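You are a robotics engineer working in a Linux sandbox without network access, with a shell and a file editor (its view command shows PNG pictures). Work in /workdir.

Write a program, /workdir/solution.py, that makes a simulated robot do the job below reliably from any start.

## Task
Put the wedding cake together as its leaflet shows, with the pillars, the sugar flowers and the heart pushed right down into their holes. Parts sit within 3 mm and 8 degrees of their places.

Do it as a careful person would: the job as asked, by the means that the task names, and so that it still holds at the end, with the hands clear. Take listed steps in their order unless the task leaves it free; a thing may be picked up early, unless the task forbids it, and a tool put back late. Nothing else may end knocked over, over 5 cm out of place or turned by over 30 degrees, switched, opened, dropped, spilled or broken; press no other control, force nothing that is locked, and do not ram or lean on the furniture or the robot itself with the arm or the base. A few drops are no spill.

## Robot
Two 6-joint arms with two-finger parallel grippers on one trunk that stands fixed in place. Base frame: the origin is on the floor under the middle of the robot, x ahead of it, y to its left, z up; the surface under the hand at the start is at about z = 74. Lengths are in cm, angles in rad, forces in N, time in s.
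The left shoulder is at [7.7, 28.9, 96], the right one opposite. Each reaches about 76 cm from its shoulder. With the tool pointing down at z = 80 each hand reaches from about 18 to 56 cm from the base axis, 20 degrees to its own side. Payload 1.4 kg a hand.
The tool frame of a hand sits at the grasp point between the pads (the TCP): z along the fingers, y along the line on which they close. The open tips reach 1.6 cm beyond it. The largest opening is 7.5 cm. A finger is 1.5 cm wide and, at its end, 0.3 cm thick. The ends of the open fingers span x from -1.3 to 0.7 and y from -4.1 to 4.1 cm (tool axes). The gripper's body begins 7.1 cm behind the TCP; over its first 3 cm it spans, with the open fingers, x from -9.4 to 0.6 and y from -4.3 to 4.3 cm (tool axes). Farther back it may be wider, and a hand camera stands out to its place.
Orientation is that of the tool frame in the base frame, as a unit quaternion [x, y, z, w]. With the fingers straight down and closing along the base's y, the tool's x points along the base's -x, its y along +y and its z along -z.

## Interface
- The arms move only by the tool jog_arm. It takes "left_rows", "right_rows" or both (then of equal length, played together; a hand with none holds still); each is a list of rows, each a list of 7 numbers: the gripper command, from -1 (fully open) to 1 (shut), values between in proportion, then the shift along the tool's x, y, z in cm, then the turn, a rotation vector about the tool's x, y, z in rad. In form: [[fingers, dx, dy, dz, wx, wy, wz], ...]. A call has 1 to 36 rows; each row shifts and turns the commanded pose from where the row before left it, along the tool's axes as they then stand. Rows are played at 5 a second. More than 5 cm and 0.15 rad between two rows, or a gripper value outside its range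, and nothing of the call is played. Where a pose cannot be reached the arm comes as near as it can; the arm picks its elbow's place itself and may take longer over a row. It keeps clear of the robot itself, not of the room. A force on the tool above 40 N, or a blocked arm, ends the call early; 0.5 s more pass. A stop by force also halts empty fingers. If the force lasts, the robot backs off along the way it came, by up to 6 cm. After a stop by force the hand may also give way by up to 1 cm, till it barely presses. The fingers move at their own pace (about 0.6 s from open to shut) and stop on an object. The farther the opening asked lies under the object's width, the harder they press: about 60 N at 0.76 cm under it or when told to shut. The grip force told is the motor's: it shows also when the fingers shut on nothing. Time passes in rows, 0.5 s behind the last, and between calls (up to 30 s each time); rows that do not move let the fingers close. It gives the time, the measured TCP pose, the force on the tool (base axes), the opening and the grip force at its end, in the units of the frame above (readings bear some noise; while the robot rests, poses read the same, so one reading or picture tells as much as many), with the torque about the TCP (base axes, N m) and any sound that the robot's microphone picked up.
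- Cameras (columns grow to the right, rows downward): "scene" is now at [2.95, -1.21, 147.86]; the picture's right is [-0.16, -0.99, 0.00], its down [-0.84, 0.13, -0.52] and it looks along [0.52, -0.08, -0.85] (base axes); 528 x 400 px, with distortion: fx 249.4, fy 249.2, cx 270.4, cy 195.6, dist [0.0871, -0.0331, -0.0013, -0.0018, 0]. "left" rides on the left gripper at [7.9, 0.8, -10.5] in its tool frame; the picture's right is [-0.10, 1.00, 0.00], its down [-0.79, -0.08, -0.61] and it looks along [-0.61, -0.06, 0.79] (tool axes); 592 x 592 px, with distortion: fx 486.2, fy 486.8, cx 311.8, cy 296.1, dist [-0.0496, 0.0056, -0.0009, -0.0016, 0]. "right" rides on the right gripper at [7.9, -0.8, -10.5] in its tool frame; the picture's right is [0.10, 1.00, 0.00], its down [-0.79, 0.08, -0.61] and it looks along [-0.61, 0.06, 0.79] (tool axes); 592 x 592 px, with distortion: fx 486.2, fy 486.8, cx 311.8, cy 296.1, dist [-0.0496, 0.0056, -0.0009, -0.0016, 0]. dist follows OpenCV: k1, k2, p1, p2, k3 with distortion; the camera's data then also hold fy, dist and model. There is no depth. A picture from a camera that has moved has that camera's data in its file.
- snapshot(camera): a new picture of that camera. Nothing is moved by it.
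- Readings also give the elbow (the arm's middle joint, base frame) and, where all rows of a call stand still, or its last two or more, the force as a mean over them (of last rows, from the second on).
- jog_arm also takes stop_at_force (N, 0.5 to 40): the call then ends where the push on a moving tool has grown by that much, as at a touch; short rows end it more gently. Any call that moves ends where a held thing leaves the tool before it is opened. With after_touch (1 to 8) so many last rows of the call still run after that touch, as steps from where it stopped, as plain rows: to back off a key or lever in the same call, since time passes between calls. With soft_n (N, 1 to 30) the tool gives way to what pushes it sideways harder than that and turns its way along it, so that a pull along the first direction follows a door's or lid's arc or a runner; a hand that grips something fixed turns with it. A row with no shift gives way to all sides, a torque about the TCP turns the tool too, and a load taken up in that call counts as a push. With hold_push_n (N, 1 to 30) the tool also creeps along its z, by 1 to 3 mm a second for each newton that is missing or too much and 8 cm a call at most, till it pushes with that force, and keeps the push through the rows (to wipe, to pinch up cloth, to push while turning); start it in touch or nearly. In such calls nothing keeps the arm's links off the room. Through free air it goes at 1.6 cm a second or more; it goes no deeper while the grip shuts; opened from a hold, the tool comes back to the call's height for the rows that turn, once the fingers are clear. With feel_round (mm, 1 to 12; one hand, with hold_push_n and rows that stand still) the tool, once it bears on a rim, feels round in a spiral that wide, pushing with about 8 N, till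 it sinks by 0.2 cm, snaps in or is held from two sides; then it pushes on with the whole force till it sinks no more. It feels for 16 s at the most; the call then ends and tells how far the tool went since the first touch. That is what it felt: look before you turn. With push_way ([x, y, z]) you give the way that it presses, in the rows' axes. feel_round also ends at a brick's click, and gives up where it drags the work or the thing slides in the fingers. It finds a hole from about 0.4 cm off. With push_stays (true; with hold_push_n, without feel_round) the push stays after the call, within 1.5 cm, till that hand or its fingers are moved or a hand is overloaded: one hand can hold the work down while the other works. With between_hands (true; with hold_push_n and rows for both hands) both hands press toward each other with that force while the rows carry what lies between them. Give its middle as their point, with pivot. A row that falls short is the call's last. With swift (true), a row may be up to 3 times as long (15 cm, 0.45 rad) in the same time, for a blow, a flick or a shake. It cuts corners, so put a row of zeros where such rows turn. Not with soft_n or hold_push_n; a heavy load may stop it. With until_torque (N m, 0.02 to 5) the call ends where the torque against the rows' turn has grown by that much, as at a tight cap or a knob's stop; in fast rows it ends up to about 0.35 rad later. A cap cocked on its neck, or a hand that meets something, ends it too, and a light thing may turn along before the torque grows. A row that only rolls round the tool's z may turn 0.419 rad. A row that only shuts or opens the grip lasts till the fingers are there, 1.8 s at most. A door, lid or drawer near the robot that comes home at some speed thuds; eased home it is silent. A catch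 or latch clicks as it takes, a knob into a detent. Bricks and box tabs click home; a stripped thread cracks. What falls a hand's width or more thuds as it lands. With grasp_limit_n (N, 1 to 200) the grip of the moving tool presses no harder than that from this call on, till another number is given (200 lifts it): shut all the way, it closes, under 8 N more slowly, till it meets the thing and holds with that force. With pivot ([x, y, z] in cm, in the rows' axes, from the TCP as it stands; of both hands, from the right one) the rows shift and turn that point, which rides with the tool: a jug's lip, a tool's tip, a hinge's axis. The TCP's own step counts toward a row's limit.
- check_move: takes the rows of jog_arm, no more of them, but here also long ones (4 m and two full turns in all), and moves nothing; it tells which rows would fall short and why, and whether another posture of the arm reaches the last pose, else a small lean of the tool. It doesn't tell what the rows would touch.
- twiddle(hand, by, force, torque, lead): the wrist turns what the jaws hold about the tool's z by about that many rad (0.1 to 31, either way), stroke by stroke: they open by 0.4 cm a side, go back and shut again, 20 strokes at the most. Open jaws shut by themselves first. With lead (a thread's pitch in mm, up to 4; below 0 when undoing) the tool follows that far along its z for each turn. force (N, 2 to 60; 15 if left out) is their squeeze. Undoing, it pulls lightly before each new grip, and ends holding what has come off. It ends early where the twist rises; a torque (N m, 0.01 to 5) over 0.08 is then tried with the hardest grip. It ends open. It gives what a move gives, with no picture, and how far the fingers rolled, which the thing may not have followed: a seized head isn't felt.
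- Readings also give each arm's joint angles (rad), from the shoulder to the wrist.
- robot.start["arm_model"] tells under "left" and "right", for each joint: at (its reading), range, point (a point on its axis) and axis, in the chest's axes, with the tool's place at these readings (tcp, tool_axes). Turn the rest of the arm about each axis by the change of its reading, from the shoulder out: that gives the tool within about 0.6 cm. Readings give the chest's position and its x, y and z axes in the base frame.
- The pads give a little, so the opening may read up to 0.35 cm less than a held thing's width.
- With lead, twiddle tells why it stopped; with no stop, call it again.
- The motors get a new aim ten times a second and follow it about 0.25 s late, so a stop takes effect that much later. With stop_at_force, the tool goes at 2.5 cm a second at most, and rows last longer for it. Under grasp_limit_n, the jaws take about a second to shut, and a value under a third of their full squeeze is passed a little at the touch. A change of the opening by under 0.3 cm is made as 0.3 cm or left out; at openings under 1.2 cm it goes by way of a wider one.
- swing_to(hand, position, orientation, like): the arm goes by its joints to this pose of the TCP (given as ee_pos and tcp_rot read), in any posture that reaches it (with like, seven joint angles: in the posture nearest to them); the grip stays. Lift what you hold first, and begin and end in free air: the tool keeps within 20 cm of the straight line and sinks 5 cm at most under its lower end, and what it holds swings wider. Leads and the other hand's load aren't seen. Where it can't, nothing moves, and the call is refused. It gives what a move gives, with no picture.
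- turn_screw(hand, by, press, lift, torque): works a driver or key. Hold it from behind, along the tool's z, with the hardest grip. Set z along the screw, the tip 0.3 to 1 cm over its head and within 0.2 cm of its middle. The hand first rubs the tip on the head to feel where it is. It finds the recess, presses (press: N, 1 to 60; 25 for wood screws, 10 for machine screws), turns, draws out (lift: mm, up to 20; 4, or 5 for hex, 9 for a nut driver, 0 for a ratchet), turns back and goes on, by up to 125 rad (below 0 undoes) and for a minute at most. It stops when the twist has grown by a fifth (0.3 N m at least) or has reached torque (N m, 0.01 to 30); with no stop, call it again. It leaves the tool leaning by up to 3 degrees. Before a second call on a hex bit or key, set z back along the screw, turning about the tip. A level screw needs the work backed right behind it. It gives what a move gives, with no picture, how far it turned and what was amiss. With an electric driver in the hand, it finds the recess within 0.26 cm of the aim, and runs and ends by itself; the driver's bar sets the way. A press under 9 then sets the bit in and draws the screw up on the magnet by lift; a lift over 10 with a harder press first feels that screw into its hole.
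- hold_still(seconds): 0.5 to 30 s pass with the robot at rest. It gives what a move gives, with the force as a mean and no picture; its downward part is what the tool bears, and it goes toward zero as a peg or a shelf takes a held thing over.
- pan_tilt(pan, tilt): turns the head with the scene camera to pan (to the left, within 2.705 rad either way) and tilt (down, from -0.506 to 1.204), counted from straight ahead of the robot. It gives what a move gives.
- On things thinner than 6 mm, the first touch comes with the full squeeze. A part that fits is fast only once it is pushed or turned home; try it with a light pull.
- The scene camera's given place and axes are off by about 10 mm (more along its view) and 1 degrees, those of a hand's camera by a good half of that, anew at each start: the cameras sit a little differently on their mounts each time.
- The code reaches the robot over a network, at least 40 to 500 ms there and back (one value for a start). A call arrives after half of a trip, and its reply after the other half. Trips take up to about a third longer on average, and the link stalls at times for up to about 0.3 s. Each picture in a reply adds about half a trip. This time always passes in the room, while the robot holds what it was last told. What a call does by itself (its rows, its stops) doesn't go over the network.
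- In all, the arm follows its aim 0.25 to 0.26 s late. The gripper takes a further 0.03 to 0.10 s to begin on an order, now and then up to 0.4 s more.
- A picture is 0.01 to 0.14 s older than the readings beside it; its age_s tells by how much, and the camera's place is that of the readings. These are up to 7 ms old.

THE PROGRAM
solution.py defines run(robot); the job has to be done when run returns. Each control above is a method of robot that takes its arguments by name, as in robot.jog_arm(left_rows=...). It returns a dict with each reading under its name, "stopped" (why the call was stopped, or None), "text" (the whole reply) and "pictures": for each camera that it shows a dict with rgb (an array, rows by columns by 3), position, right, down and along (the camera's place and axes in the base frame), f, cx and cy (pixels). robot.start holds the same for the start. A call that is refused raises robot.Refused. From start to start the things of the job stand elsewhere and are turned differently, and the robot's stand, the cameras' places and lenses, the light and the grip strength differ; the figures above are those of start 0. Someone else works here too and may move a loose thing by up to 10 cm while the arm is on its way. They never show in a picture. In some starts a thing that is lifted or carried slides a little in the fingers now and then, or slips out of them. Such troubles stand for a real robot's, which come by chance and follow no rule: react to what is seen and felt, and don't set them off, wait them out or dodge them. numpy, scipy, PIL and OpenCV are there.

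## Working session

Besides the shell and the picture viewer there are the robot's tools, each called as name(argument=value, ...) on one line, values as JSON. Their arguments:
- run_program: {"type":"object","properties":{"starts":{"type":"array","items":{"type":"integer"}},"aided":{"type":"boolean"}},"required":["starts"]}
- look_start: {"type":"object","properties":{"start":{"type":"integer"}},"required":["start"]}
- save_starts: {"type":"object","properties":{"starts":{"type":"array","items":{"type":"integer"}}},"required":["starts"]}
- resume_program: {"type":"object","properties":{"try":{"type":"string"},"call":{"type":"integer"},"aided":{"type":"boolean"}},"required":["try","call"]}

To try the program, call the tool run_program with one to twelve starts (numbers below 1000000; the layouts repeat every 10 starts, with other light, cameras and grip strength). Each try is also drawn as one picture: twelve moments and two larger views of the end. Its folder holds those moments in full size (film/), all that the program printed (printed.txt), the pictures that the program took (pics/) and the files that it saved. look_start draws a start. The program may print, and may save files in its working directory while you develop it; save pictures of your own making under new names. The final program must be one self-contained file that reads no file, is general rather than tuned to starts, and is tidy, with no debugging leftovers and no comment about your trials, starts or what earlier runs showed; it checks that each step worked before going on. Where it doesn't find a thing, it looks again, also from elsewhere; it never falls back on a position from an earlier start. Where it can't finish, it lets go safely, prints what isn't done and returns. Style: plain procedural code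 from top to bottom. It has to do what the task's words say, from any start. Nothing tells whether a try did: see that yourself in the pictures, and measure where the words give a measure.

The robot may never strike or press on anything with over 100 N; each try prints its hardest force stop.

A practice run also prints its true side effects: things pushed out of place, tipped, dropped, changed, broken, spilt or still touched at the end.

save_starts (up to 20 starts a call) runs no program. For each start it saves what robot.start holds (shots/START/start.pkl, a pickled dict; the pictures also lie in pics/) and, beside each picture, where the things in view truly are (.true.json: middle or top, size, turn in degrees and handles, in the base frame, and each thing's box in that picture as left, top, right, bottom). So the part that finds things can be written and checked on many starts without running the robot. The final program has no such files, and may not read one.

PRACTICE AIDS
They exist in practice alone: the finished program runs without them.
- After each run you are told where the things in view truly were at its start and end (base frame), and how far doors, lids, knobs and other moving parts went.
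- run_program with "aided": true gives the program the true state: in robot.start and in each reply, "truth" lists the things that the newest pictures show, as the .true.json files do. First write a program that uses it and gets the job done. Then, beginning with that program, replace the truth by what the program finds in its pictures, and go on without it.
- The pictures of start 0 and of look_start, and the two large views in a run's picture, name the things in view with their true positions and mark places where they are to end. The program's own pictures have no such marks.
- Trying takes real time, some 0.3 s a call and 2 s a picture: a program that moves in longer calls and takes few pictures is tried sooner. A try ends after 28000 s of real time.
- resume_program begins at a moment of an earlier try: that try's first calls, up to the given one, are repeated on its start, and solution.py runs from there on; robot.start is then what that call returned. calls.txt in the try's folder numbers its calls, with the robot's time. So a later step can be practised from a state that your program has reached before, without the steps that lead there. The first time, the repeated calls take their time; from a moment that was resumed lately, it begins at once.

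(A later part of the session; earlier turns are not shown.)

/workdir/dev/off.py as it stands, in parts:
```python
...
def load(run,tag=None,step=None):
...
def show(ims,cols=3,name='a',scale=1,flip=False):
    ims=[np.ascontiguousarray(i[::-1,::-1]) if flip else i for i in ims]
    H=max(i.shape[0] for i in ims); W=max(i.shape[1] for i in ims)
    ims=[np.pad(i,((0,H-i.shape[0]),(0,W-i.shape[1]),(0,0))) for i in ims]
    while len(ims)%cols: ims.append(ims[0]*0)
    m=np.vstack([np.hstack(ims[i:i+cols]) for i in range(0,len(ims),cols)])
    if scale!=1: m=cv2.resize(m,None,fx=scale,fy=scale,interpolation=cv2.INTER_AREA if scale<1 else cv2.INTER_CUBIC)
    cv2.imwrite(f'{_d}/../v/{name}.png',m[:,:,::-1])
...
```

```bash
cd /workdir && sed -n '/CHECKPOINT 1 /,$p' runs/045_start47/log.txt | grep -v "sight " | cut -c1-190 | head -12; echo 42;  sed -n '/CHECKPOINT 10 /,$p' runs/045_start42/log.txt | grep -v "sight \|aim \|watch" | cut -c1-190 | head -70
```

```text
=== CHECKPOINT 1 call 160 t 308.00 cpu 28.61
FETCH pillar [55.27 -10.08 82.20] left:[-9.10 -9.00 -9.20 -9.30 .80 1.30 1.20 1.10] right:[-9.10 -9.00 2.00 1.80 1.40 1.40 .50 -9.90]
  inspect left (pillar [55.71 30.81 74.56] [.00 .00 1.00] 0.00 0.75) was [56.00 30.81 82.51] (T [-.14 -.12 -.11] tilt 0 yaw -107.00)
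  plan 3.49 0 left t 329.20
  last look [.03 -.09 .21] 0.17 0.99
  inspect left (pillar [55.75 30.80 74.59] [.00 .00 1.00] 0.00 0.72) was [55.71 30.81 82.56] (T [-.18 -.11 -.14] tilt 0 yaw -107.00)
  plan 3.49 0 left t 351.10
  last look [.02 -.11 .13] 0.17 1.00
  inspect left (pillar [55.68 30.82 74.58] [.00 .00 1.00] 0.00 0.77) was [55.75 30.80 82.59] (T [-.11 -.13 -.13] tilt 0 yaw -107.00)
  plan 3.49 0 left t 373.40
  last look [.08 -.31 .72] 0.20 0.92
  inspect left (pillar [55.75 30.81 74.55] [.00 .00 1.00] 0.00 0.69) was [55.68 30.82 82.58] (T [-.18 -.13 -.10] tilt 0 yaw -107.00)
42
=== CHECKPOINT 10 call 498 t 917.60 cpu 65.81
FETCH rose [45.15 -13.03 82.20] left:[-9.30 -9.10 1.60 1.50 1.10 1.10 1.00 .90] right:[1.70 1.70 1.70 1.60 1.40 1.30 1.20 -9.70]
  inspect right (rose [43.86 -57.05 75.45] [-.46 .89 -.01] 0.00 0.66) was [42.46 -54.12 75.32] (T [.40 .07 -.13] tilt 87 yaw -152.00)
  plan 5.11 1 right1 t 936.80
  last look [.01 -.09 .05] 0.76 1.00
  last look [-.06 -.03 .00] 0.75 1.00
  at grip [.05 -.01 -.02] [3.50 -.90 -.80]
  lifted gap 2.74 lean -1.57 pinch [-.17 -.00 .97] (T [.31 .18 -.16] tilt 87 yaw -151.00)
  lay down (rose [30.08 -11.40 74.23] [-.16 .92 .36] 1.75 0.00) score 4.32 tilt 65.00 n 44 [-.30 .02 -.12]
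  inspect right (rose [30.57 -11.01 74.25] [-.19 .90 .39] 0.00 0.54) was [29.54 -8.33 75.45] (T [-.11 -.09 .18] tilt 87 yaw -173.00)
  plan 3.81 0 right t 983.40
  last look [-.22 .06 -.02] 0.63 1.00
  last look [-.08 .05 -.01] 0.62 1.00
  at grip [.15 .34 .46] [-.90 -1.10 .70]
  lifted gap 0.00 lean 0.52 pinch [-.15 .00 1.83] (T [.99 -1.87 -.14] tilt 69 yaw -47.00)
  inspect right (rose [30.62 -8.69 74.00] [.00 .00 1.00] 0.00 0.26) was [29.62 -7.89 75.54] (T [.62 -2.03 -1.20] tilt 69 yaw -47.00)
  FIND AGAIN rose [29.62 -7.89 75.54] 1
  candidates ((rose [31.69 -9.74 75.42] 0.63))
  inspect left (rose [30.09 -12.69 74.29] [.47 .81 .36] 0.00 0.62) was [31.65 -9.76 75.57] (T [.13 .19 -.08] tilt 69 yaw -47.00)
  plan 1.75 0 left t 1061.00
  last look [.05 .09 .09] 0.75 1.00
  last look [-.00 .01 .01] 0.76 1.00
  at grip [.00 -.33 .46] [-1.50 .20 1.10]
  lifted gap 2.59 lean 1.40 pinch [-.38 .00 1.51] (T [-.07 .01 -.28] tilt 68 yaw -47.00)
  over (1.35 10.08) t 1084.30
  probe [.37 -.27 -.15] [-1.40 .60 1.20] (T [.03 .03 .05] tilt 2 yaw -104.00)
  TRY 0 [.37 -.27 -.15] out 2.59 t 1123.80
  probe [.09 .03 -1.29] [-.20 -.40 -.60] (T [-.02 .07 -.01] tilt 4 yaw -104.00)
  push [.05 -.03 .11] [-1.90 .50 2.00] 2.59 (T [.09 -.00 .10] tilt 3 yaw -103.00)
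  TRY 1 [.05 -.03 -2.29] IN 2.59 t 1143.30
  quality 0.62 1.00
  SITS [-.06 .06 .11] (T [-.01 -.00 .00] tilt 0 yaw -104.00)
RESULT 10 rose True
=== CHECKPOINT 11 call 620 t 1146.90 cpu 83.52
FETCH rose [38.12 -.89 82.20] left:[1.70 1.70 1.80 1.60 1.40 1.30 1.20 1.00] right:[1.70 1.70 1.80 1.60 1.40 1.30 1.20 .90]
  inspect right (rose [28.14 -51.66 78.07] [.26 .46 -.85] 0.00 0.54) was [29.12 -50.01 75.15] (T [.32 .13 -.10] tilt 139 yaw -25.00)
  plan 4.50 1 right1 t 1166.20
  last look [.00 -.03 .00] 0.53 1.00
  last look [.10 -.03 -.00] 0.52 1.00
  at grip [.61 .02 2.07] [-6.10 3.60 18.00]
  inspect right (rose [28.34 -51.76 78.02] [.13 .55 -.83] 0.00 0.53) was [29.13 -50.18 75.23] (T [.41 .03 -.10] tilt 139 yaw -25.00)
  plan 4.37 1 right1 t 1200.50
  last look [.05 -.11 -.00] 0.49 1.00
  last look [-.01 .01 .00] 0.46 1.00
  at grip [.19 .23 .99] [-6.00 3.60 15.20]
  inspect right (rose [28.13 -51.96 77.87] [.21 .59 -.78] 0.00 0.51) was [28.82 -50.03 75.25] (T [.46 .14 -.05] tilt 139 yaw -25.00)
  plan 4.55 1 right1 t 1235.70
  last look [.26 .14 .03] 0.53 1.00
  last look [.06 .10 .02] 0.51 1.00
  at grip [-.05 .00 -.14] [-.30 -.30 -.30]
  lifted gap 2.74 lean 2.09 pinch [-.11 -.00 .88] (T [.15 -.17 -.08] tilt 139 yaw -24.00)
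  lay down (rose [29.18 12.97 74.23] [.47 .81 .36] 1.05 0.00) score 4.09 tilt 70.00 n 46 [.23 .42 .45]
  inspect left (rose [28.73 13.27 74.24] [.47 .81 .36] 0.00 0.71) was [30.74 15.67 75.45] (T [.28 -.27 -.03] tilt 69 yaw -31.00)
  plan 3.79 0 left t 1287.90
  last look [-.01 .14 -.03] 0.80 1.00
  last look [.01 -.01 .00] 0.79 1.00
  at grip [.14 .06 -.01] [-1.10 -.30 -1.10]
  lifted gap 2.70 lean 0.52 pinch [-.06 .00 1.08] (T [.22 -.44 -.11] tilt 69 yaw -32.00)
  over (1.99 -39.92) t 1312.20
  probe [.04 .06 -1.40] [-.90 -.10 -.10] (T [-.08 .02 -.10] tilt 3 yaw -132.00)
  push [-.01 .09 -.18] [-2.20 1.70 .50] 2.70 (T [.12 -.04 -.20] tilt 0 yaw -133.00)
  TRY 0 [-.01 .09 -2.58] IN 2.70 t 1331.40
  quality 0.60 1.00
  SITS [.04 .02 .08] (T [.12 -.04 .00] tilt 0 yaw -133.00)
RESULT 11 rose True
=== CHECKPOINT 12 call 719 t 1334.50 cpu 95.18
FETCH rose [38.13 -8.99 82.20] left:[-9.30 1.70 1.70 1.60 1.40 1.30 1.20 -9.70] right:[1.70 1.70 1.80 1.60 1.40 1.30 1.10 -9.70]
  inspect right (rose [50.85 -49.41 78.39] [.00 .00 -1.00] 0.00 0.35) was [50.69 -49.30 75.07] (T [.09 .18 .01] tilt 180 yaw 26.00)
  plan 3.28 1 right1 t 1356.50
  last look [-.15 -.01 -.03] 0.45 1.00
```

```bash
cd /workdir && grep -h -B1 -A1 '^!!' runs/045_start4[5689]/log.txt | cut -c1-250 | head -70
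```

```text
  push [.34 -.35 1.51] [-4.00 2.80 18.00] 2.55 (T [.15 -.21 1.70] tilt 0 yaw -84.00)
!! jog_arm 885.50 stopped in row 13 (left hand): the force on the tool passed its limit at 51 N (the reading ['stopped in row 13 (left hand): the force on the tool passed its limit at 51 N (the readings are from after the stop); the commanded pose is
  push [.16 -.15 -3.48] [.10 1.20 3.90] 2.55 (T [-.05 -.01 -3.20] tilt 0 yaw -85.00)
--
  last look [.01 -.01 -.03] 0.78 1.00
!! jog_arm 1171.80 None ['heard: thud']
  at grip [-.25 -.11 .13] [-1.20 .00 -.60]
--
FETCH rose [33.48 -1.02 82.20] left:[1.70 1.70 1.70 1.60 1.40 1.30 1.20 .90] right:[1.70 1.70 1.80 1.60 1.40 1.30 1.10 -9.70]
!! jog_arm 1378.10 None ['heard: thud, thud']
!! jog_arm 1382.50 None ['heard: thud, thud, thud']
  inspect right (rose [39.75 -59.60 74.87] [-.46 .88 .14] 0.00 -0.13) was [38.22 -56.66 75.35] (T [2.69 -1.19 6.61] tilt 0 yaw 27.00)
--
  candidates ()
!! jog_arm 1541.50 None ['heard: thud']
  inspect right (rose [25.05 -36.98 74.07] [.00 .00 1.00] 0.00 -0.00) was [25.05 -36.98 77.42] (T [12.29 -8.78 5.73] tilt 0 yaw -29.00)
--
  tipped [.03 .16 -1.75] [-1.10 .50 -.80] (T [-.05 -.16 .05] tilt 0 yaw 107.00)
!! jog_arm 557.10 None ['left hand out of reach, approached as far as the arm can: row 1 (row 1: the arm would meet the other arm; short by 1.8 cm and 0.035 rad)']
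  push [.02 .13 1.23] [-.80 .20 -.70] 2.54 (T [.00 .01 1.30] tilt 0 yaw 107.00)
!! jog_arm 558.10 None ['left hand out of reach, approached as far as the arm can: row 1 (row 1: the arm would meet the other arm; short by 1.6 cm and 0.017 rad)']
  push [.04 .11 1.23] [1.20 -1.70 .40] 2.54 (T [.00 .01 1.30] tilt 0 yaw 107.00)
!! jog_arm 559.20 None ['left hand out of reach, approached as far as the arm can: row 1 (row 1: the arm would meet the other arm; short by 1.7 cm and 0.017 rad)']
  push [.03 .12 1.23] [2.80 -.50 .30] 2.54 (T [.00 .01 1.30] tilt 0 yaw 107.00)
!! jog_arm 560.30 None ['left hand out of reach, approached as far as the arm can: row 1 (row 1: the arm would meet the other arm; short by 1.6 cm and 0.017 rad)']
  push [.03 .12 1.22] [2.30 -1.10 -.60] 2.54 (T [.00 .01 1.30] tilt 0 yaw 107.00)
--
   aim 6 miss [.20 .09 .52] twist [-.00 -.40 .00] doubt 0.13 (T [-1.56 -1.08 -1.95] tilt 19 yaw -156.00)
!! jog_arm 1711.50 stopped in row 10 (right hand): the force on the tool passed its limit at 40 N (the readin ['stopped in row 10 (right hand): the force on the tool passed its limit at 40 N (the readings are from after the stop); the commanded pose 
  probe [1.11 -.58 1.47] [-3.80 -1.90 5.00] (T [-2.06 -.87 -1.72] tilt 35 yaw -168.00)
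--
   aim 3 miss [.37 -.27 .94] twist [-.00 .02 -.00] doubt 0.05 (T [.21 .21 .08] tilt 9 yaw 32.00)
!! jog_arm 2244.20 None ["left hand out of reach, approached as far as the arm can: row 1 (row 1: the arm can't take that pose from this posture; short by 0.5 cm and 0.017 rad)"]
    turn 0.87 yaw 1.83 (T [.36 .15 .11] tilt 9 yaw 34.00)
--
  last look [.01 -.12 .03] 0.33 1.00
!! jog_arm 2767.30 stopped in row 5 (left hand): the force on the tool passed its limit at 44 N (the readings ['stopped in row 5 (left hand): the force on the tool passed its limit at 44 N (the readings are from after the stop); the commanded pose is
  at grip [-1.20 -.25 .19] [.00 1.40 1.10]
```

```bash
cd /workdir && sed -n '/CHECKPOINT 5 /,/CHECKPOINT 6/p;/CHECKPOINT 9 /,/CHECKPOINT 11/p' runs/045_start45/log.txt | grep -v "sight \|FETCH\|watch" | cut -c1-170 | head -64;  grep -A3 ready runs/045_start45/log.txt | cut -c1-100 | head -1; grep found runs/045_start45/log.txt | grep rose | cut -c1-100
```

```text
=== CHECKPOINT 5 call 371 t 805.90 cpu 59.68
  inspect left (collar [46.59 39.52 74.09] [.00 .00 1.00] 0.00 0.74) was [46.76 39.53 74.77] (T [-.55 -.28 -.09] tilt 0 yaw -31.00)
  plan 4.00 0 left t 828.90
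  last look [.07 .13 .09] 0.70 1.00
  last look [-.00 -.02 -.01] 0.67 1.00
  at grip [.03 -.03 .05] [.70 .30 -.90]
  lifted gap 2.55 lean 0.35 pinch [-.10 -.00 1.04] (T [-.66 -.42 -.10] tilt 0 yaw -31.00)
  over (2.13 -40.73) t 849.60
   aim 0 miss [.06 -.34 .65] twist [-.01 .01 .00] doubt 0.03 (T [-.05 .05 -.03] tilt 13 yaw -82.00)
   aim 1 miss [-.03 -.02 .00] twist [-.03 .00 .00] doubt 0.05 (T [-.05 .13 -.01] tilt 13 yaw -81.00)
  sunk [.18 .16 .02] (T [.35 .39 .00] tilt 13 yaw -81.00)
  tipped [.11 -.15 -1.22] [1.70 -2.70 2.50] (T [-.07 .03 .02] tilt 1 yaw -83.00)
  push [.21 -.21 1.66] [-1.10 .50 10.40] 2.55 (T [.15 -.21 1.70] tilt 2 yaw -83.00)
  push [.22 -.24 1.64] [.10 .40 12.90] 2.55 (T [.15 -.21 1.70] tilt 3 yaw -83.00)
  push [.34 -.35 1.51] [-4.00 2.80 18.00] 2.55 (T [.15 -.21 1.70] tilt 0 yaw -84.00)
!! jog_arm 885.50 stopped in row 13 (left hand): the force on the tool passed its limit at 51 N (the reading ['stopped in row 13 (left hand): the force on the tool passed
  push [.16 -.15 -3.48] [.10 1.20 3.90] 2.55 (T [-.05 -.01 -3.20] tilt 0 yaw -85.00)
  TRY 0 [.16 -.15 -6.48] IN 2.55 t 886.50
  quality 0.50 1.00
  SITS [.09 .01 .11] (T [.05 -.01 .00] tilt 0 yaw -82.00)
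RESULT 5 collar True
=== CHECKPOINT 6 call 407 t 890.10 cpu 62.24
=== CHECKPOINT 9 call 513 t 1131.80 cpu 75.34
  inspect right (rose [23.17 -22.37 74.09] [.00 .00 1.00] 0.00 0.68) was [23.33 -22.36 77.35] (T [.27 .01 -.09] tilt 0 yaw 71.00)
  plan 2.78 0 right t 1152.30
  last look [-.03 .04 .07] 0.78 1.00
  last look [.01 -.01 -.03] 0.78 1.00
!! jog_arm 1171.80 None ['heard: thud']
  at grip [-.25 -.11 .13] [-1.20 .00 -.60]
  lifted gap 2.67 lean 0.52 pinch [-.07 -.00 1.13] (T [.40 -.02 -.07] tilt 5 yaw 71.00)
  over (2.08 49.27) t 1188.70
   aim 0 miss [.33 -.39 .00] twist [.01 .01 .00] doubt 0.05 (T [-.14 .05 -.13] tilt 6 yaw 12.00)
   aim 1 miss [-.01 -.08 .00] twist [-.04 .02 .00] doubt 0.04 (T [-.07 .23 .01] tilt 4 yaw 12.00)
  probe [.03 -.20 -1.49] [.20 -.90 -1.00] (T [-.14 .31 -.01] tilt 5 yaw 12.00)
  push [.02 -.19 .73] [-1.70 -1.90 4.10] 2.65 (T [-.10 .10 .80] tilt 5 yaw 12.00)
  push [.01 -.16 .59] [-2.80 -1.90 7.10] 2.65 (T [-.10 .10 .70] tilt 5 yaw 13.00)
  push [-.03 -.10 .16] [-3.90 -3.80 9.60] 2.65 (T [-.10 .00 .30] tilt 4 yaw 12.00)
  TRY 0 [-.03 -.10 -2.24] IN 2.65 t 1218.10
  quality 0.58 1.00
  SITS [-.03 -.06 .15] (T [-.00 .00 .00] tilt 0 yaw 12.00)
RESULT 9 rose True
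=== CHECKPOINT 10 call 552 t 1221.60 cpu 81.79
  inspect right (rose [20.58 -45.38 74.14] [.00 .00 1.00] 0.00 0.69) was [20.74 -45.44 77.35] (T [.36 .02 -.14] tilt 0 yaw 115.00)
  plan 5.19 1 right1 t 1248.20
  last look [.01 .03 .00] 0.63 1.00
  last look [.08 -.03 .00] 0.63 1.00
  at grip [-.04 .05 .11] [.20 1.20 -.20]
  lifted gap 2.75 lean -0.52 pinch [-.27 .00 1.07] (T [.36 -.02 -.04] tilt 1 yaw 115.00)
  lay down (rose [24.30 -13.89 74.23] [.16 -.92 .36] -1.40 0.00) score 3.91 tilt 65.00 n 36 [.17 .05 .01]
  inspect right (rose [24.49 -14.50 75.31] [.16 -.99 .01] 0.00 0.67) was [24.84 -16.96 75.45] (T [.20 .12 -.03] tilt 87 yaw -160.00)
  plan 3.02 0 right t 1301.20
  last look [.10 -.05 .01] 0.77 1.00
  last look [.07 -.04 .01] 0.79 1.00
  at grip [.10 -.00 .12] [-.10 .20 .40]
  lifted gap 2.75 lean 1.22 pinch [-.16 -.00 1.15] (T [-.06 .16 -.12] tilt 87 yaw -160.00)
  over (1.70 9.27) t 1326.40
   aim 0 miss [.01 -.12 .00] twist [.05 .01 .00] doubt 0.04 (T [.15 .01 -.04] tilt 4 yaw -9.00)
   aim 1 miss [-.07 -.12 .00] twist [.06 .01 -.00] doubt 0.05 (T [.24 -.09 -.12] tilt 4 yaw -10.00)
   aim 2 miss [.02 .00 .00] twist [.05 .02 -.00] doubt 0.07 (T [.24 -.03 -.09] tilt 4 yaw -9.00)
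  probe [.03 -.00 -1.32] [-.10 -1.00 .80] (T [.16 -.05 -.18] tilt 5 yaw -9.00)
  push [.27 -.01 .73] [-11.10 -4.60 7.90] 2.75 (T [.20 .10 .70] tilt 4 yaw -10.00)
  push [.40 -.01 .07] [-7.10 -2.50 6.90] 2.75 (T [.20 -.00 .10] tilt 3 yaw -12.00)
  TRY 0 [.40 -.01 -2.33] IN 2.75 t 1363.10
  quality 0.62 1.00
ready True [40.44 -5.16 -.01] 183.60
  found (rose [39.75 -59.60 74.87] [-.46 .88 .14] 0.00 0.76)
  found (rosebud [26.44 -49.10 74.02] [.00 .00 1.00] 0.00 0.76)
  found (rose [20.74 -45.44 74.00] [.00 .00 1.00] 0.00 0.70)
  found (rose [44.67 -37.95 74.00] [.00 .00 1.00] 0.00 0.70)
  found (large rose [20.72 -8.36 74.35] [-.29 -.87 .40] 0.00 0.69)
  found (rosebud [45.13 -32.83 74.02] [.00 .00 1.00] 0.00 0.67)
  found (rose [23.33 -22.36 74.00] [.00 .00 1.00] 0.00 0.66)
  found (rose [33.81 -35.37 74.83] [.00 .00 1.00] 0.00 0.64)
  found (rosebud [31.08 -15.44 73.96] [.00 .00 1.00] 0.00 0.61)
  found (rose [25.05 -36.98 74.07] [.00 .00 1.00] 0.00 0.54)
```

```bash
cd /workdir && sed -n '/CHECKPOINT 10 /,$p' runs/045_start45/log.txt | tail -n +24 | grep -v "sight \|watch" | cut -c1-170 | head -14; sed -n '606,632p' runs/045_start45/calls.txt | cut -c1-150; ls runs/045_start45/pics | wc -l;  ls runs/045_start45/pics | sed -n '1,3p;$p'; ls runs/045_start45/film
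```

```text
   aim 1 miss [-.07 -.12 .00] twist [.06 .01 -.00] doubt 0.05 (T [.24 -.09 -.12] tilt 4 yaw -10.00)
   aim 2 miss [.02 .00 .00] twist [.05 .02 -.00] doubt 0.07 (T [.24 -.03 -.09] tilt 4 yaw -9.00)
  probe [.03 -.00 -1.32] [-.10 -1.00 .80] (T [.16 -.05 -.18] tilt 5 yaw -9.00)
  push [.27 -.01 .73] [-11.10 -4.60 7.90] 2.75 (T [.20 .10 .70] tilt 4 yaw -10.00)
  push [.40 -.01 .07] [-7.10 -2.50 6.90] 2.75 (T [.20 -.00 .10] tilt 3 yaw -12.00)
  TRY 0 [.40 -.01 -2.33] IN 2.75 t 1363.10
  quality 0.62 1.00
  SITS [.10 .02 .15] (T [.20 -.00 .00] tilt 0 yaw -12.00)
RESULT 10 rose True
=== CHECKPOINT 11 call 614 t 1367.10 cpu 92.55
FETCH rose [33.48 -1.02 82.20] left:[1.70 1.70 1.70 1.60 1.40 1.30 1.20 .90] right:[1.70 1.70 1.80 1.60 1.40 1.30 1.10 -9.70]
!! jog_arm 1378.10 None ['heard: thud, thud']
!! jog_arm 1382.50 None ['heard: thud, thud, thud']
  inspect right (rose [39.75 -59.60 74.87] [-.46 .88 .14] 0.00 -0.13) was [38.22 -56.66 75.35] (T [2.69 -1.19 6.61] tilt 0 yaw 27.00)
606 1352.7 s snapshot
607 1353.3 s snapshot
608 1355.9 s jog_arm
609 1358.2 s jog_arm
610 1360.7 s jog_arm
611 1363.1 s jog_arm
612 1364.7 s jog_arm
613 1367.1 s jog_arm
614 1367.5 s snapshot
615 1372.5 s jog_arm
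616 1378.1 s jog_arm
617 1378.4 s snapshot
618 1382.5 s jog_arm
619 1382.8 s snapshot
620 1390.1 s jog_arm
621 1390.4 s snapshot
622 1395.1 s jog_arm
623 1395.5 s snapshot
624 1398.6 s jog_arm
625 1399.0 s snapshot
626 1401.9 s jog_arm
627 1402.2 s snapshot
628 1405.0 s jog_arm
629 1405.4 s snapshot
630 1410.9 s jog_arm
631 1411.3 s snapshot
632 1414.4 s jog_arm
1076
000_left.json
000_left.png
000_right.json
999_left.png
00_0s.png
01_58s.png
02_152s.png
03_237s.png
04_382s.png
05_586s.png
06_905s.png
07_1120s.png
08_1382s.png
09_1707s.png
10_2332s.png
11_2595s.png
```

```bash
cd /workdir && sed -n 80,140p dev/off.py | cut -c1-220; ls runs/045_start45/pics | grep png | awk -F_ '$1>=606 && $1<=630' | tr '\n' ' '; dev/o <<'E'
V=load('045_start45',None,[10,11])
for v in V[-12:]: print(v.tag,v.step,v.hand,v.q,v.tool_pos)
E
```

```text
            if r: cv2.circle(im,P((x,y)),int(r*S),(120,120,120),1)
            else: cv2.polylines(im,[np.int32([P(np.array([x,y,0])+turn(2,yaw)@[a*l,b*wd,0]) for a,b in ((1,1),(1,-1),(-1,-1),(-1,1))])],True,(120,120,120),1)
    C={'middle tier':(200,150,150),'top tier':(200,150,150),'pillar':(0,0,0),'heart':(255,0,255),'collar':(200,150,0),'large rose':(255,0,0),'rose':(255,100,160),'rosebud':(0,150,0)}
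    for t in w.things:
        m=middle_of(t); cv2.circle(im,P(m),int(t.kind.spot[1]*S),C[t.kind.name],-1 if t.axis[2]>.95 else 2); cv2.line(im,P(m),P(t.foot),(0,0,0),2)
        if t.axis[2]<.95: cv2.putText(im,'%d'%np.degrees(np.arccos(t.axis[2].clip(-1,1))),P(m+[2,-1.5,0]),0,.4,(0,0,200))
    for a in w.arms.values():
        cv2.circle(im,P(a.base),int(59.7*S),(150,200,255),1)
    return im

DEV.f=sys.stdout
def th(d): return make_thing(next(k for k in KINDS if k.name==d[0]),d[1],d[2],d[3])
def crop(v,p,half=3.,size=240,im=None):
    """upright crop round a point"""
    c=project(v,p); u=project(v,p+.1*(UP-unit(p-v.pos)*unit(p-v.pos)[2]))-c; u=unit(u); r=np.array([-u[1],u[0]]); s=half*v.matrix[0,0]/((p-v.pos)@v.rot[:,2])/(size/2)
    M=np.column_stack([r*s,-u*s,c-r*s*size/2+u*s*size/2]); return cv2.warpAffine(v.rgb if im is None else im,M,(size,size),flags=cv2.INTER_LINEAR|cv2.WARP_INVERSE_MAP),cv2.invertAffineTransform(M)
def mark(im,M,v,pts,col,line=False):
    P=project(v,np.atleast_2d(pts))@M[:,:2].T+M[:,2]
    if line: cv2.polylines(im,[np.int32(8*P)],False,col,1,cv2.LINE_AA,3)
    else:
        for p in P: cv2.circle(im,tuple(np.int32(8*p)),12,col,-1,cv2.LINE_AA,3)
def sights(V,size=200):
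    out=[]
    for v in V:
        t=th(v.guess); r=t.kind.edge[-1][1]; im,M=crop(v,t.foot+.2*UP,2.2+1.1*r,size); mark(im,M,v,v.marks,(0,255,0) if v.anchored else (255,0,255))
        f=th(v.guess); f.foot=v.fit[0]; f.squash=getattr(v,'squash',np.eye(3)); P=(project(v,f.foot+(ring(f.kind.ribbon[1],np.arange(0,360,6))+f.kind.ribbon[0]*UP)@(f.squash@tipped_to(v.fit[1])).T) if f.kind.ribbon else 
        for p in P: cv2.circle(im,tuple(np.int32(8*p)),5,(255,0,0),-1,cv2.LINE_AA,3)
        cv2.putText(im,'%d%s'%(v.step,v.hand[0]),(2,12),0,.45,(0,0,255)); out.append(im)
    return out
def fits(V,size=200):
    out=[]
    for v in V:
        t=th(v.thing); im,M=crop(v,middle_of(t),2.5+t.kind.spot[1]*1.2+2*(t.kind is PILLAR),size)
        for c,p in t.kind.looks: cv2.polylines(im,[cv2.convexHull(np.int32(8*(project(v,t.foot+p@frame_of(t).T)@M[:,:2].T+M[:,2])))],True,(0,255,255),1,cv2.LINE_AA,3)
        cv2.putText(im,'%d%s %s %.2f'%(v.step,v.hand[0],v.tag,v.thing[4]),(2,12),0,.45,(255,255,0)); out.append(im)
    return out
608_left.png 611_right.png 614_right.png 616_right.png 618_right.png 620_right.png 627_right.png sight 10 left [-0.74 -0.11  2.27  0.16  0.18 -1.24] [27.04 -0.01 92.53]
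sight 10 right [ 0.69  0.09  2.52 -0.69  0.51  0.23] [ 39.46 -13.1   87.45]
sight 10 left [-0.74 -0.11  2.27  0.16  0.18 -1.24] [27.02 -0.   92.5 ]
sight 10 right [ 0.69  0.1   2.52 -0.7   0.5   0.23] [ 39.47 -13.05  87.06]
sight 10 left [-0.74 -0.11  2.27  0.16  0.18 -1.24] [27.01  0.02 92.49]
sits 10 left [-0.74 -0.11  2.27  0.16  0.18 -1.24] [27.   -0.   92.47]
inspect 11 right [-0.37  0.34  1.83  0.38  0.11 -0.72] [ 43.45 -49.33  84.46]
inspect 11 right [-0.69  0.83  0.96  1.45 -0.32 -1.76] [ 41.51 -56.96  84.04]
inspect 11 right [-0.61  0.99  0.67  1.69  0.36  1.23] [ 39.94 -55.46  84.93]
inspect 11 right [-0.57  0.52  1.65  1.43 -0.3  -0.89] [ 26.44 -40.22  84.5 ]
inspect 11 right [-0.14  0.34  1.83  1.28  0.37  0.98] [ 27.3  -35.29  84.76]
inspect 11 right [-0.8   0.53  1.64  1.55 -0.24  1.88] [ 29.84 -41.56  85.71]
```

```bash
cd /workdir && dev/o <<'E'
V=load('045_start45',None,[10,11])
show([v.rgb for v in V[-9:-3]],3,scale=.62)
E
```

```text
(no output)
```

View /workdir/v/a.png

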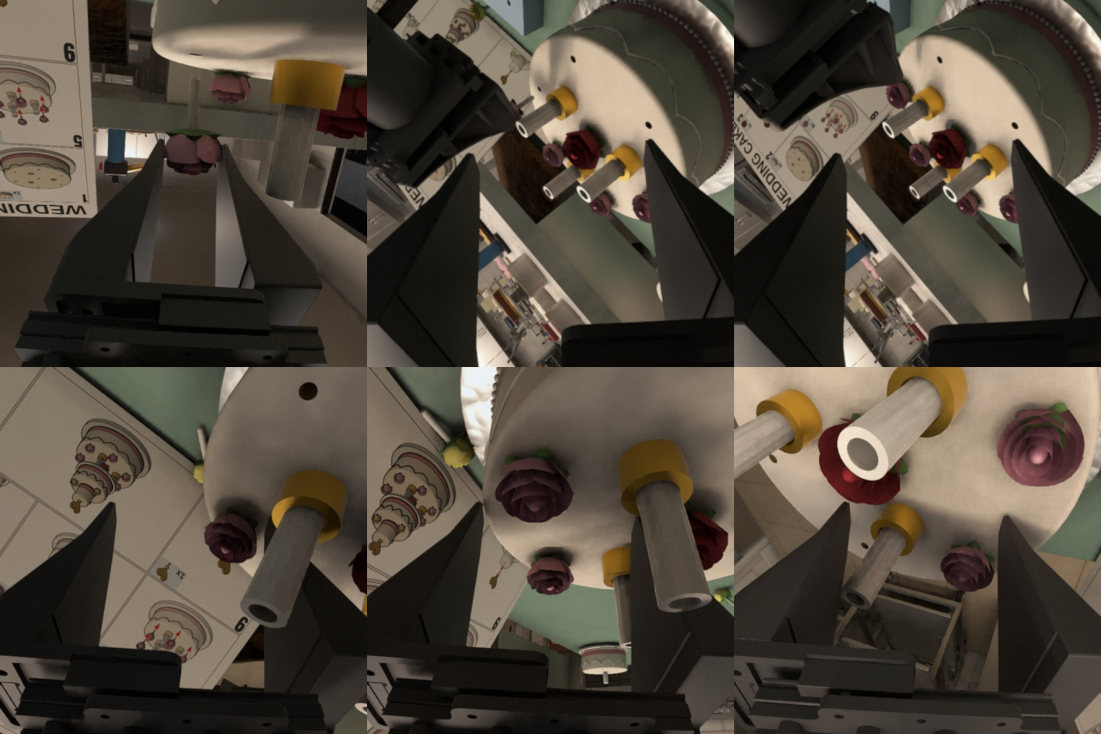

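```bash
cd /workdir && for s in 41 46; do echo == $s; sed -n '/CHECKPOINT 13 /,/FIND AGAIN top/p' runs/045_start$s/log.txt | grep -v "sight \|watch\|FETCH\|aim [0-9]\|turn \|last look\|plan \|preload\|caged" | cut -c1-150 | head -60; done
```

```text
== 41
=== CHECKPOINT 13 call 996 t 1836.50 cpu 162.84
  inspect left (middle tier [48.95 28.15 73.97] [.00 .00 1.00] 0.00 0.85) was [48.80 28.14 77.98] (T [-.19 -.25 -.02] tilt 0 yaw -82.00)
  yaw 7.82
  at grip [.01 .03 .05] [.30 .70 -.30]
  lifted gap 0.93 lean 0.52 pinch [-.16 -.00 1.06] (T [-.50 -.20 -.19] tilt 1 yaw -83.00)
  over (2.20 -30.69) t 1883.60
   sunk [-.14 .11 -.78] [.80 .50 -2.60] 0.93 (T [.80 1.20 .45] tilt 10 yaw -91.00)
   level [-.47 -.68 -.85] [.90 .30 -.70] 1.44 (T [.50 .60 .45] tilt 7 yaw -89.00)
  TRY 0 [-.19 -.21 -.55] IN 1.44 t 1923.30
  axis [.07 .11 .99] 0.40
  SITS None (T [.50 .60 .45] tilt 7 yaw -89.00)
  axis [.00 .00 1.00] -0.55
  SITS None (T [.50 .60 .45] tilt 7 yaw -89.00)
  axis [.07 .10 .99] -0.55
  SITS None (T [.50 .60 .45] tilt 7 yaw -89.00)
  axis [.13 .09 .99] -0.55
  SITS None (T [.50 .60 .45] tilt 7 yaw -89.00)
  axis [.06 .11 .99] -0.55
  SITS None (T [.50 .60 .45] tilt 7 yaw -89.00)
  axis [.06 .07 1.00] -0.55
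  SITS None (T [.50 .60 .45] tilt 7 yaw -89.00)
  axis [-.07 .19 .98] -0.55
  SITS None (T [.50 .60 .45] tilt 7 yaw -89.00)
  TAKE BACK
  at grip [.10 -.02 -.03] [2.10 -.80 .70]
  lifted gap 0.96 lean 0.54 pinch [.09 -.00 .98] (T [-.07 -.10 -.06] tilt 8 yaw -90.00)
  over (2.19 -28.50) t 1989.80
   sunk [.29 -.05 -.15] [-5.30 1.50 -2.40] 0.93 (T [1.20 1.00 1.15] tilt 9 yaw -90.00)
  TRY 1 [.57 .42 .15] out 0.93 t 2013.60
   sunk [-.15 .05 -.77] [-4.10 2.20 -5.40] 0.93 (T [.90 1.00 .55] tilt 10 yaw -90.00)
   level [-.93 -1.26 -.69] [-2.60 .30 -1.30] 1.44 (T [.30 .20 .15] tilt 1 yaw -89.00)
  TRY 2 [-.64 -.94 -.39] IN 1.44 t 2041.50
  axis [.01 -.02 1.00] 0.29
  SITS [-.03 -.08 -.00] (T [.10 -.20 .05] tilt 0 yaw -89.00)
RESULT 13 middle tier True
=== CHECKPOINT 14 call 1107 t 2044.70 cpu 172.85
  inspect left (top tier [42.65 52.91 74.05] [.00 .00 1.00] 0.00 0.84) was [42.69 52.97 76.59] (T [-.58 -.41 -.05] tilt 0 yaw 126.00)
  at grip [.10 .06 .06] [-.50 .20 -.40]
  lifted gap 4.74 lean 0.52 pinch [.03 -.00 .99] (T [-.52 -.46 -.42] tilt 0 yaw 127.00)
  over (2.20 -30.69) t 2083.70
  sunk [.25 -.15 -.00] [-1.50 1.20 -1.90] (T [.30 -.30 -.10] tilt 5 yaw 67.00)
  TRY 0 [.25 -.15 -.00] IN 4.74 t 2105.00
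  axis [.03 .00 1.00] -0.10
  SITS None (T [.00 -.10 -.10] tilt 0 yaw 67.00)
  axis [.04 .03 1.00] -0.08
  SITS None (T [.00 -.10 -.10] tilt 0 yaw 67.00)
  axis [.02 -.03 1.00] -0.55
  SITS None (T [.00 -.10 -.10] tilt 0 yaw 67.00)
  axis [.02 -.02 1.00] -0.44
  SITS None (T [.00 -.10 -.10] tilt 0 yaw 67.00)
  axis [.04 .02 1.00] -0.28
  SITS None (T [.00 -.10 -.10] tilt 0 yaw 67.00)
  axis [.02 .05 1.00] -0.40
  SITS None (T [.00 -.10 -.10] tilt 0 yaw 67.00)
  axis [.03 -.04 1.00] -0.55
  SITS None (T [.00 -.10 -.10] tilt 0 yaw 67.00)
  TAKE BACK
  at grip [-.08 .01 -.01] [-1.40 1.00 -1.10]
  lifted gap 2.00 lean 0.55 pinch [-.18 .00 1.07] (T [-.39 .13 -2.89] tilt 0 yaw 67.00)
  PUT FAILED False 6.88
== 46
=== CHECKPOINT 13 call 763 t 1528.10 cpu 106.26
  inspect left (middle tier [62.45 28.49 74.04] [.00 .00 1.00] 0.00 0.74) was [62.27 28.49 77.94] (T [.01 -.18 -.09] tilt 0 yaw -179.00)
  yaw 31.02
  at grip [-.24 -.01 -.69] [.40 .10 -.30]
  inspect left (middle tier [62.52 28.54 73.99] [.00 .00 1.00] 0.00 0.75) was [63.12 28.34 78.80] (T [-.06 -.23 -.04] tilt 0 yaw -179.00)
  yaw 31.08
  at grip [-.01 .00 .09] [-.60 .30 -.60]
  lifted gap 0.69 lean 0.52 pinch [-.11 .00 1.12] (T [-.87 -.40 -.98] tilt 1 yaw -179.00)
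  over (2.20 -30.07) t 1609.80
   sunk [.24 .12 -.33] [-4.50 1.50 -5.10] 0.69 (T [.80 1.00 1.15] tilt 9 yaw 145.00)
  TRY 0 [.54 .64 -.05] out 0.69 t 1661.10
   sunk [-.10 .18 -.25] [-.20 .90 -1.80] 0.69 (T [.30 1.00 1.15] tilt 10 yaw 150.00)
  TRY 1 [.20 .70 .04] out 0.69 t 1693.30
   sunk [.20 -.11 -.23] [1.20 .20 -.90] 0.69 (T [.80 .80 1.25] tilt 10 yaw 149.00)
  TRY 2 [.52 .27 .06] out 0.69 t 1737.30
   sunk [.45 -.22 -.16] [-1.10 .30 -2.70] 0.69 (T [1.00 .90 1.15] tilt 11 yaw 148.00)
  TRY 3 [.86 .44 .13] out 0.69 t 1777.40
   sunk [.12 -.09 -.27] [-1.50 .30 -2.10] 0.69 (T [.40 .70 1.15] tilt 10 yaw 149.00)
  TRY 4 [.22 .39 .02] out 0.69 t 1816.40
   sunk [.06 -.14 -.21] [-1.30 .80 -2.80] 0.69 (T [.90 .70 1.25] tilt 10 yaw 149.00)
  TRY 5 [.55 .26 .08] out 0.69 t 1839.80
   sunk [.20 -.09 -.23] [-2.70 .90 -2.80] 0.69 (T [.60 1.10 1.15] tilt 10 yaw 151.00)
  TRY 6 [.44 .67 .06] out 0.69 t 1889.50
  PUT FAILED True 0.69
  lay down (middle tier [53.56 51.81 74.00] [.00 .00 1.00] -1.14 0.00) score 4.99 tilt 0.00 n 9 [.11 -.05 .17]
  follow cake None [48.76 6.01 -.00]
  follow cake None [48.76 6.01 -.00]
  follow cake None [48.76 6.01 -.00]
  follow cake None [48.76 6.01 -.00]
  FIND AGAIN middle tier [49.94 7.99 97.29] 0
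  inspect left (middle tier [53.39 52.34 74.12] [.00 .00 1.00] 0.00 0.72) was [53.56 51.81 78.00] (T [-.03 -1.22 -.17] tilt 0 yaw -159.00)
  yaw 50.76
  at grip [.00 -.02 .08] [-3.50 -1.20 -.90]
  lifted gap 0.59 lean 0.52 pinch [-.12 -.00 1.12] (T [-.23 -.59 -.17] tilt 2 yaw -159.00)
  over (2.20 -30.07) t 1981.80
  TRY 0 [.44 .49 1.28] out 0.59 t 2026.60
   sunk [-.00 -.04 -.59] [-4.30 .90 -4.60] 0.59 (T [.60 .80 .85] tilt 11 yaw 146.00)
   level [-.54 -1.02 -.54] [1.60 -1.10 .10] 1.42 (T [.00 .50 .15] tilt 0 yaw 141.00)
  TRY 1 [-.24 -.50 -.25] IN 1.42 t 2091.50
  axis [.10 -.07 .99] -0.55
  SITS None (T [-.10 .40 .15] tilt 0 yaw 141.00)
  axis [-.13 .03 .99] -0.55
  SITS None (T [-.10 .40 .15] tilt 0 yaw 141.00)
  axis [.07 .16 .99] -0.55
  SITS None (T [-.10 .40 .15] tilt 0 yaw 141.00)
  axis [-.47 .55 .69] -0.55
  SITS None (T [-.10 .40 .15] tilt 0 yaw 141.00)
  axis [-.11 .20 .97] -0.55
  SITS None (T [-.10 .40 .15] tilt 0 yaw 141.00)
  axis [.40 .27 .87] -0.55
  SITS None (T [-.10 .40 .15] tilt 0 yaw 141.00)
  axis [.05 .37 .93] -0.55
  SITS None (T [-.10 .40 .15] tilt 0 yaw 141.00)
  TAKE BACK
  at grip [-.09 .05 .04] [-4.20 1.40 -1.70]
  lifted gap 0.63 lean 0.50 pinch [.11 -.00 1.37] (T [-.49 .12 -.35] tilt 10 yaw 146.00)
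  over (2.20 -29.79) t 2161.70
   sunk [.12 -.03 -.47] [-1.10 .50 -2.50] 0.63 (T [.60 .70 .95] tilt 10 yaw 146.00)
   level [-.52 -.80 -.57] [-3.20 .60 -2.30] 1.42 (T [-.10 .40 .15] tilt 0 yaw 141.00)
  TRY 2 [-.20 -.42 -.28] IN 1.42 t 2213.50
```

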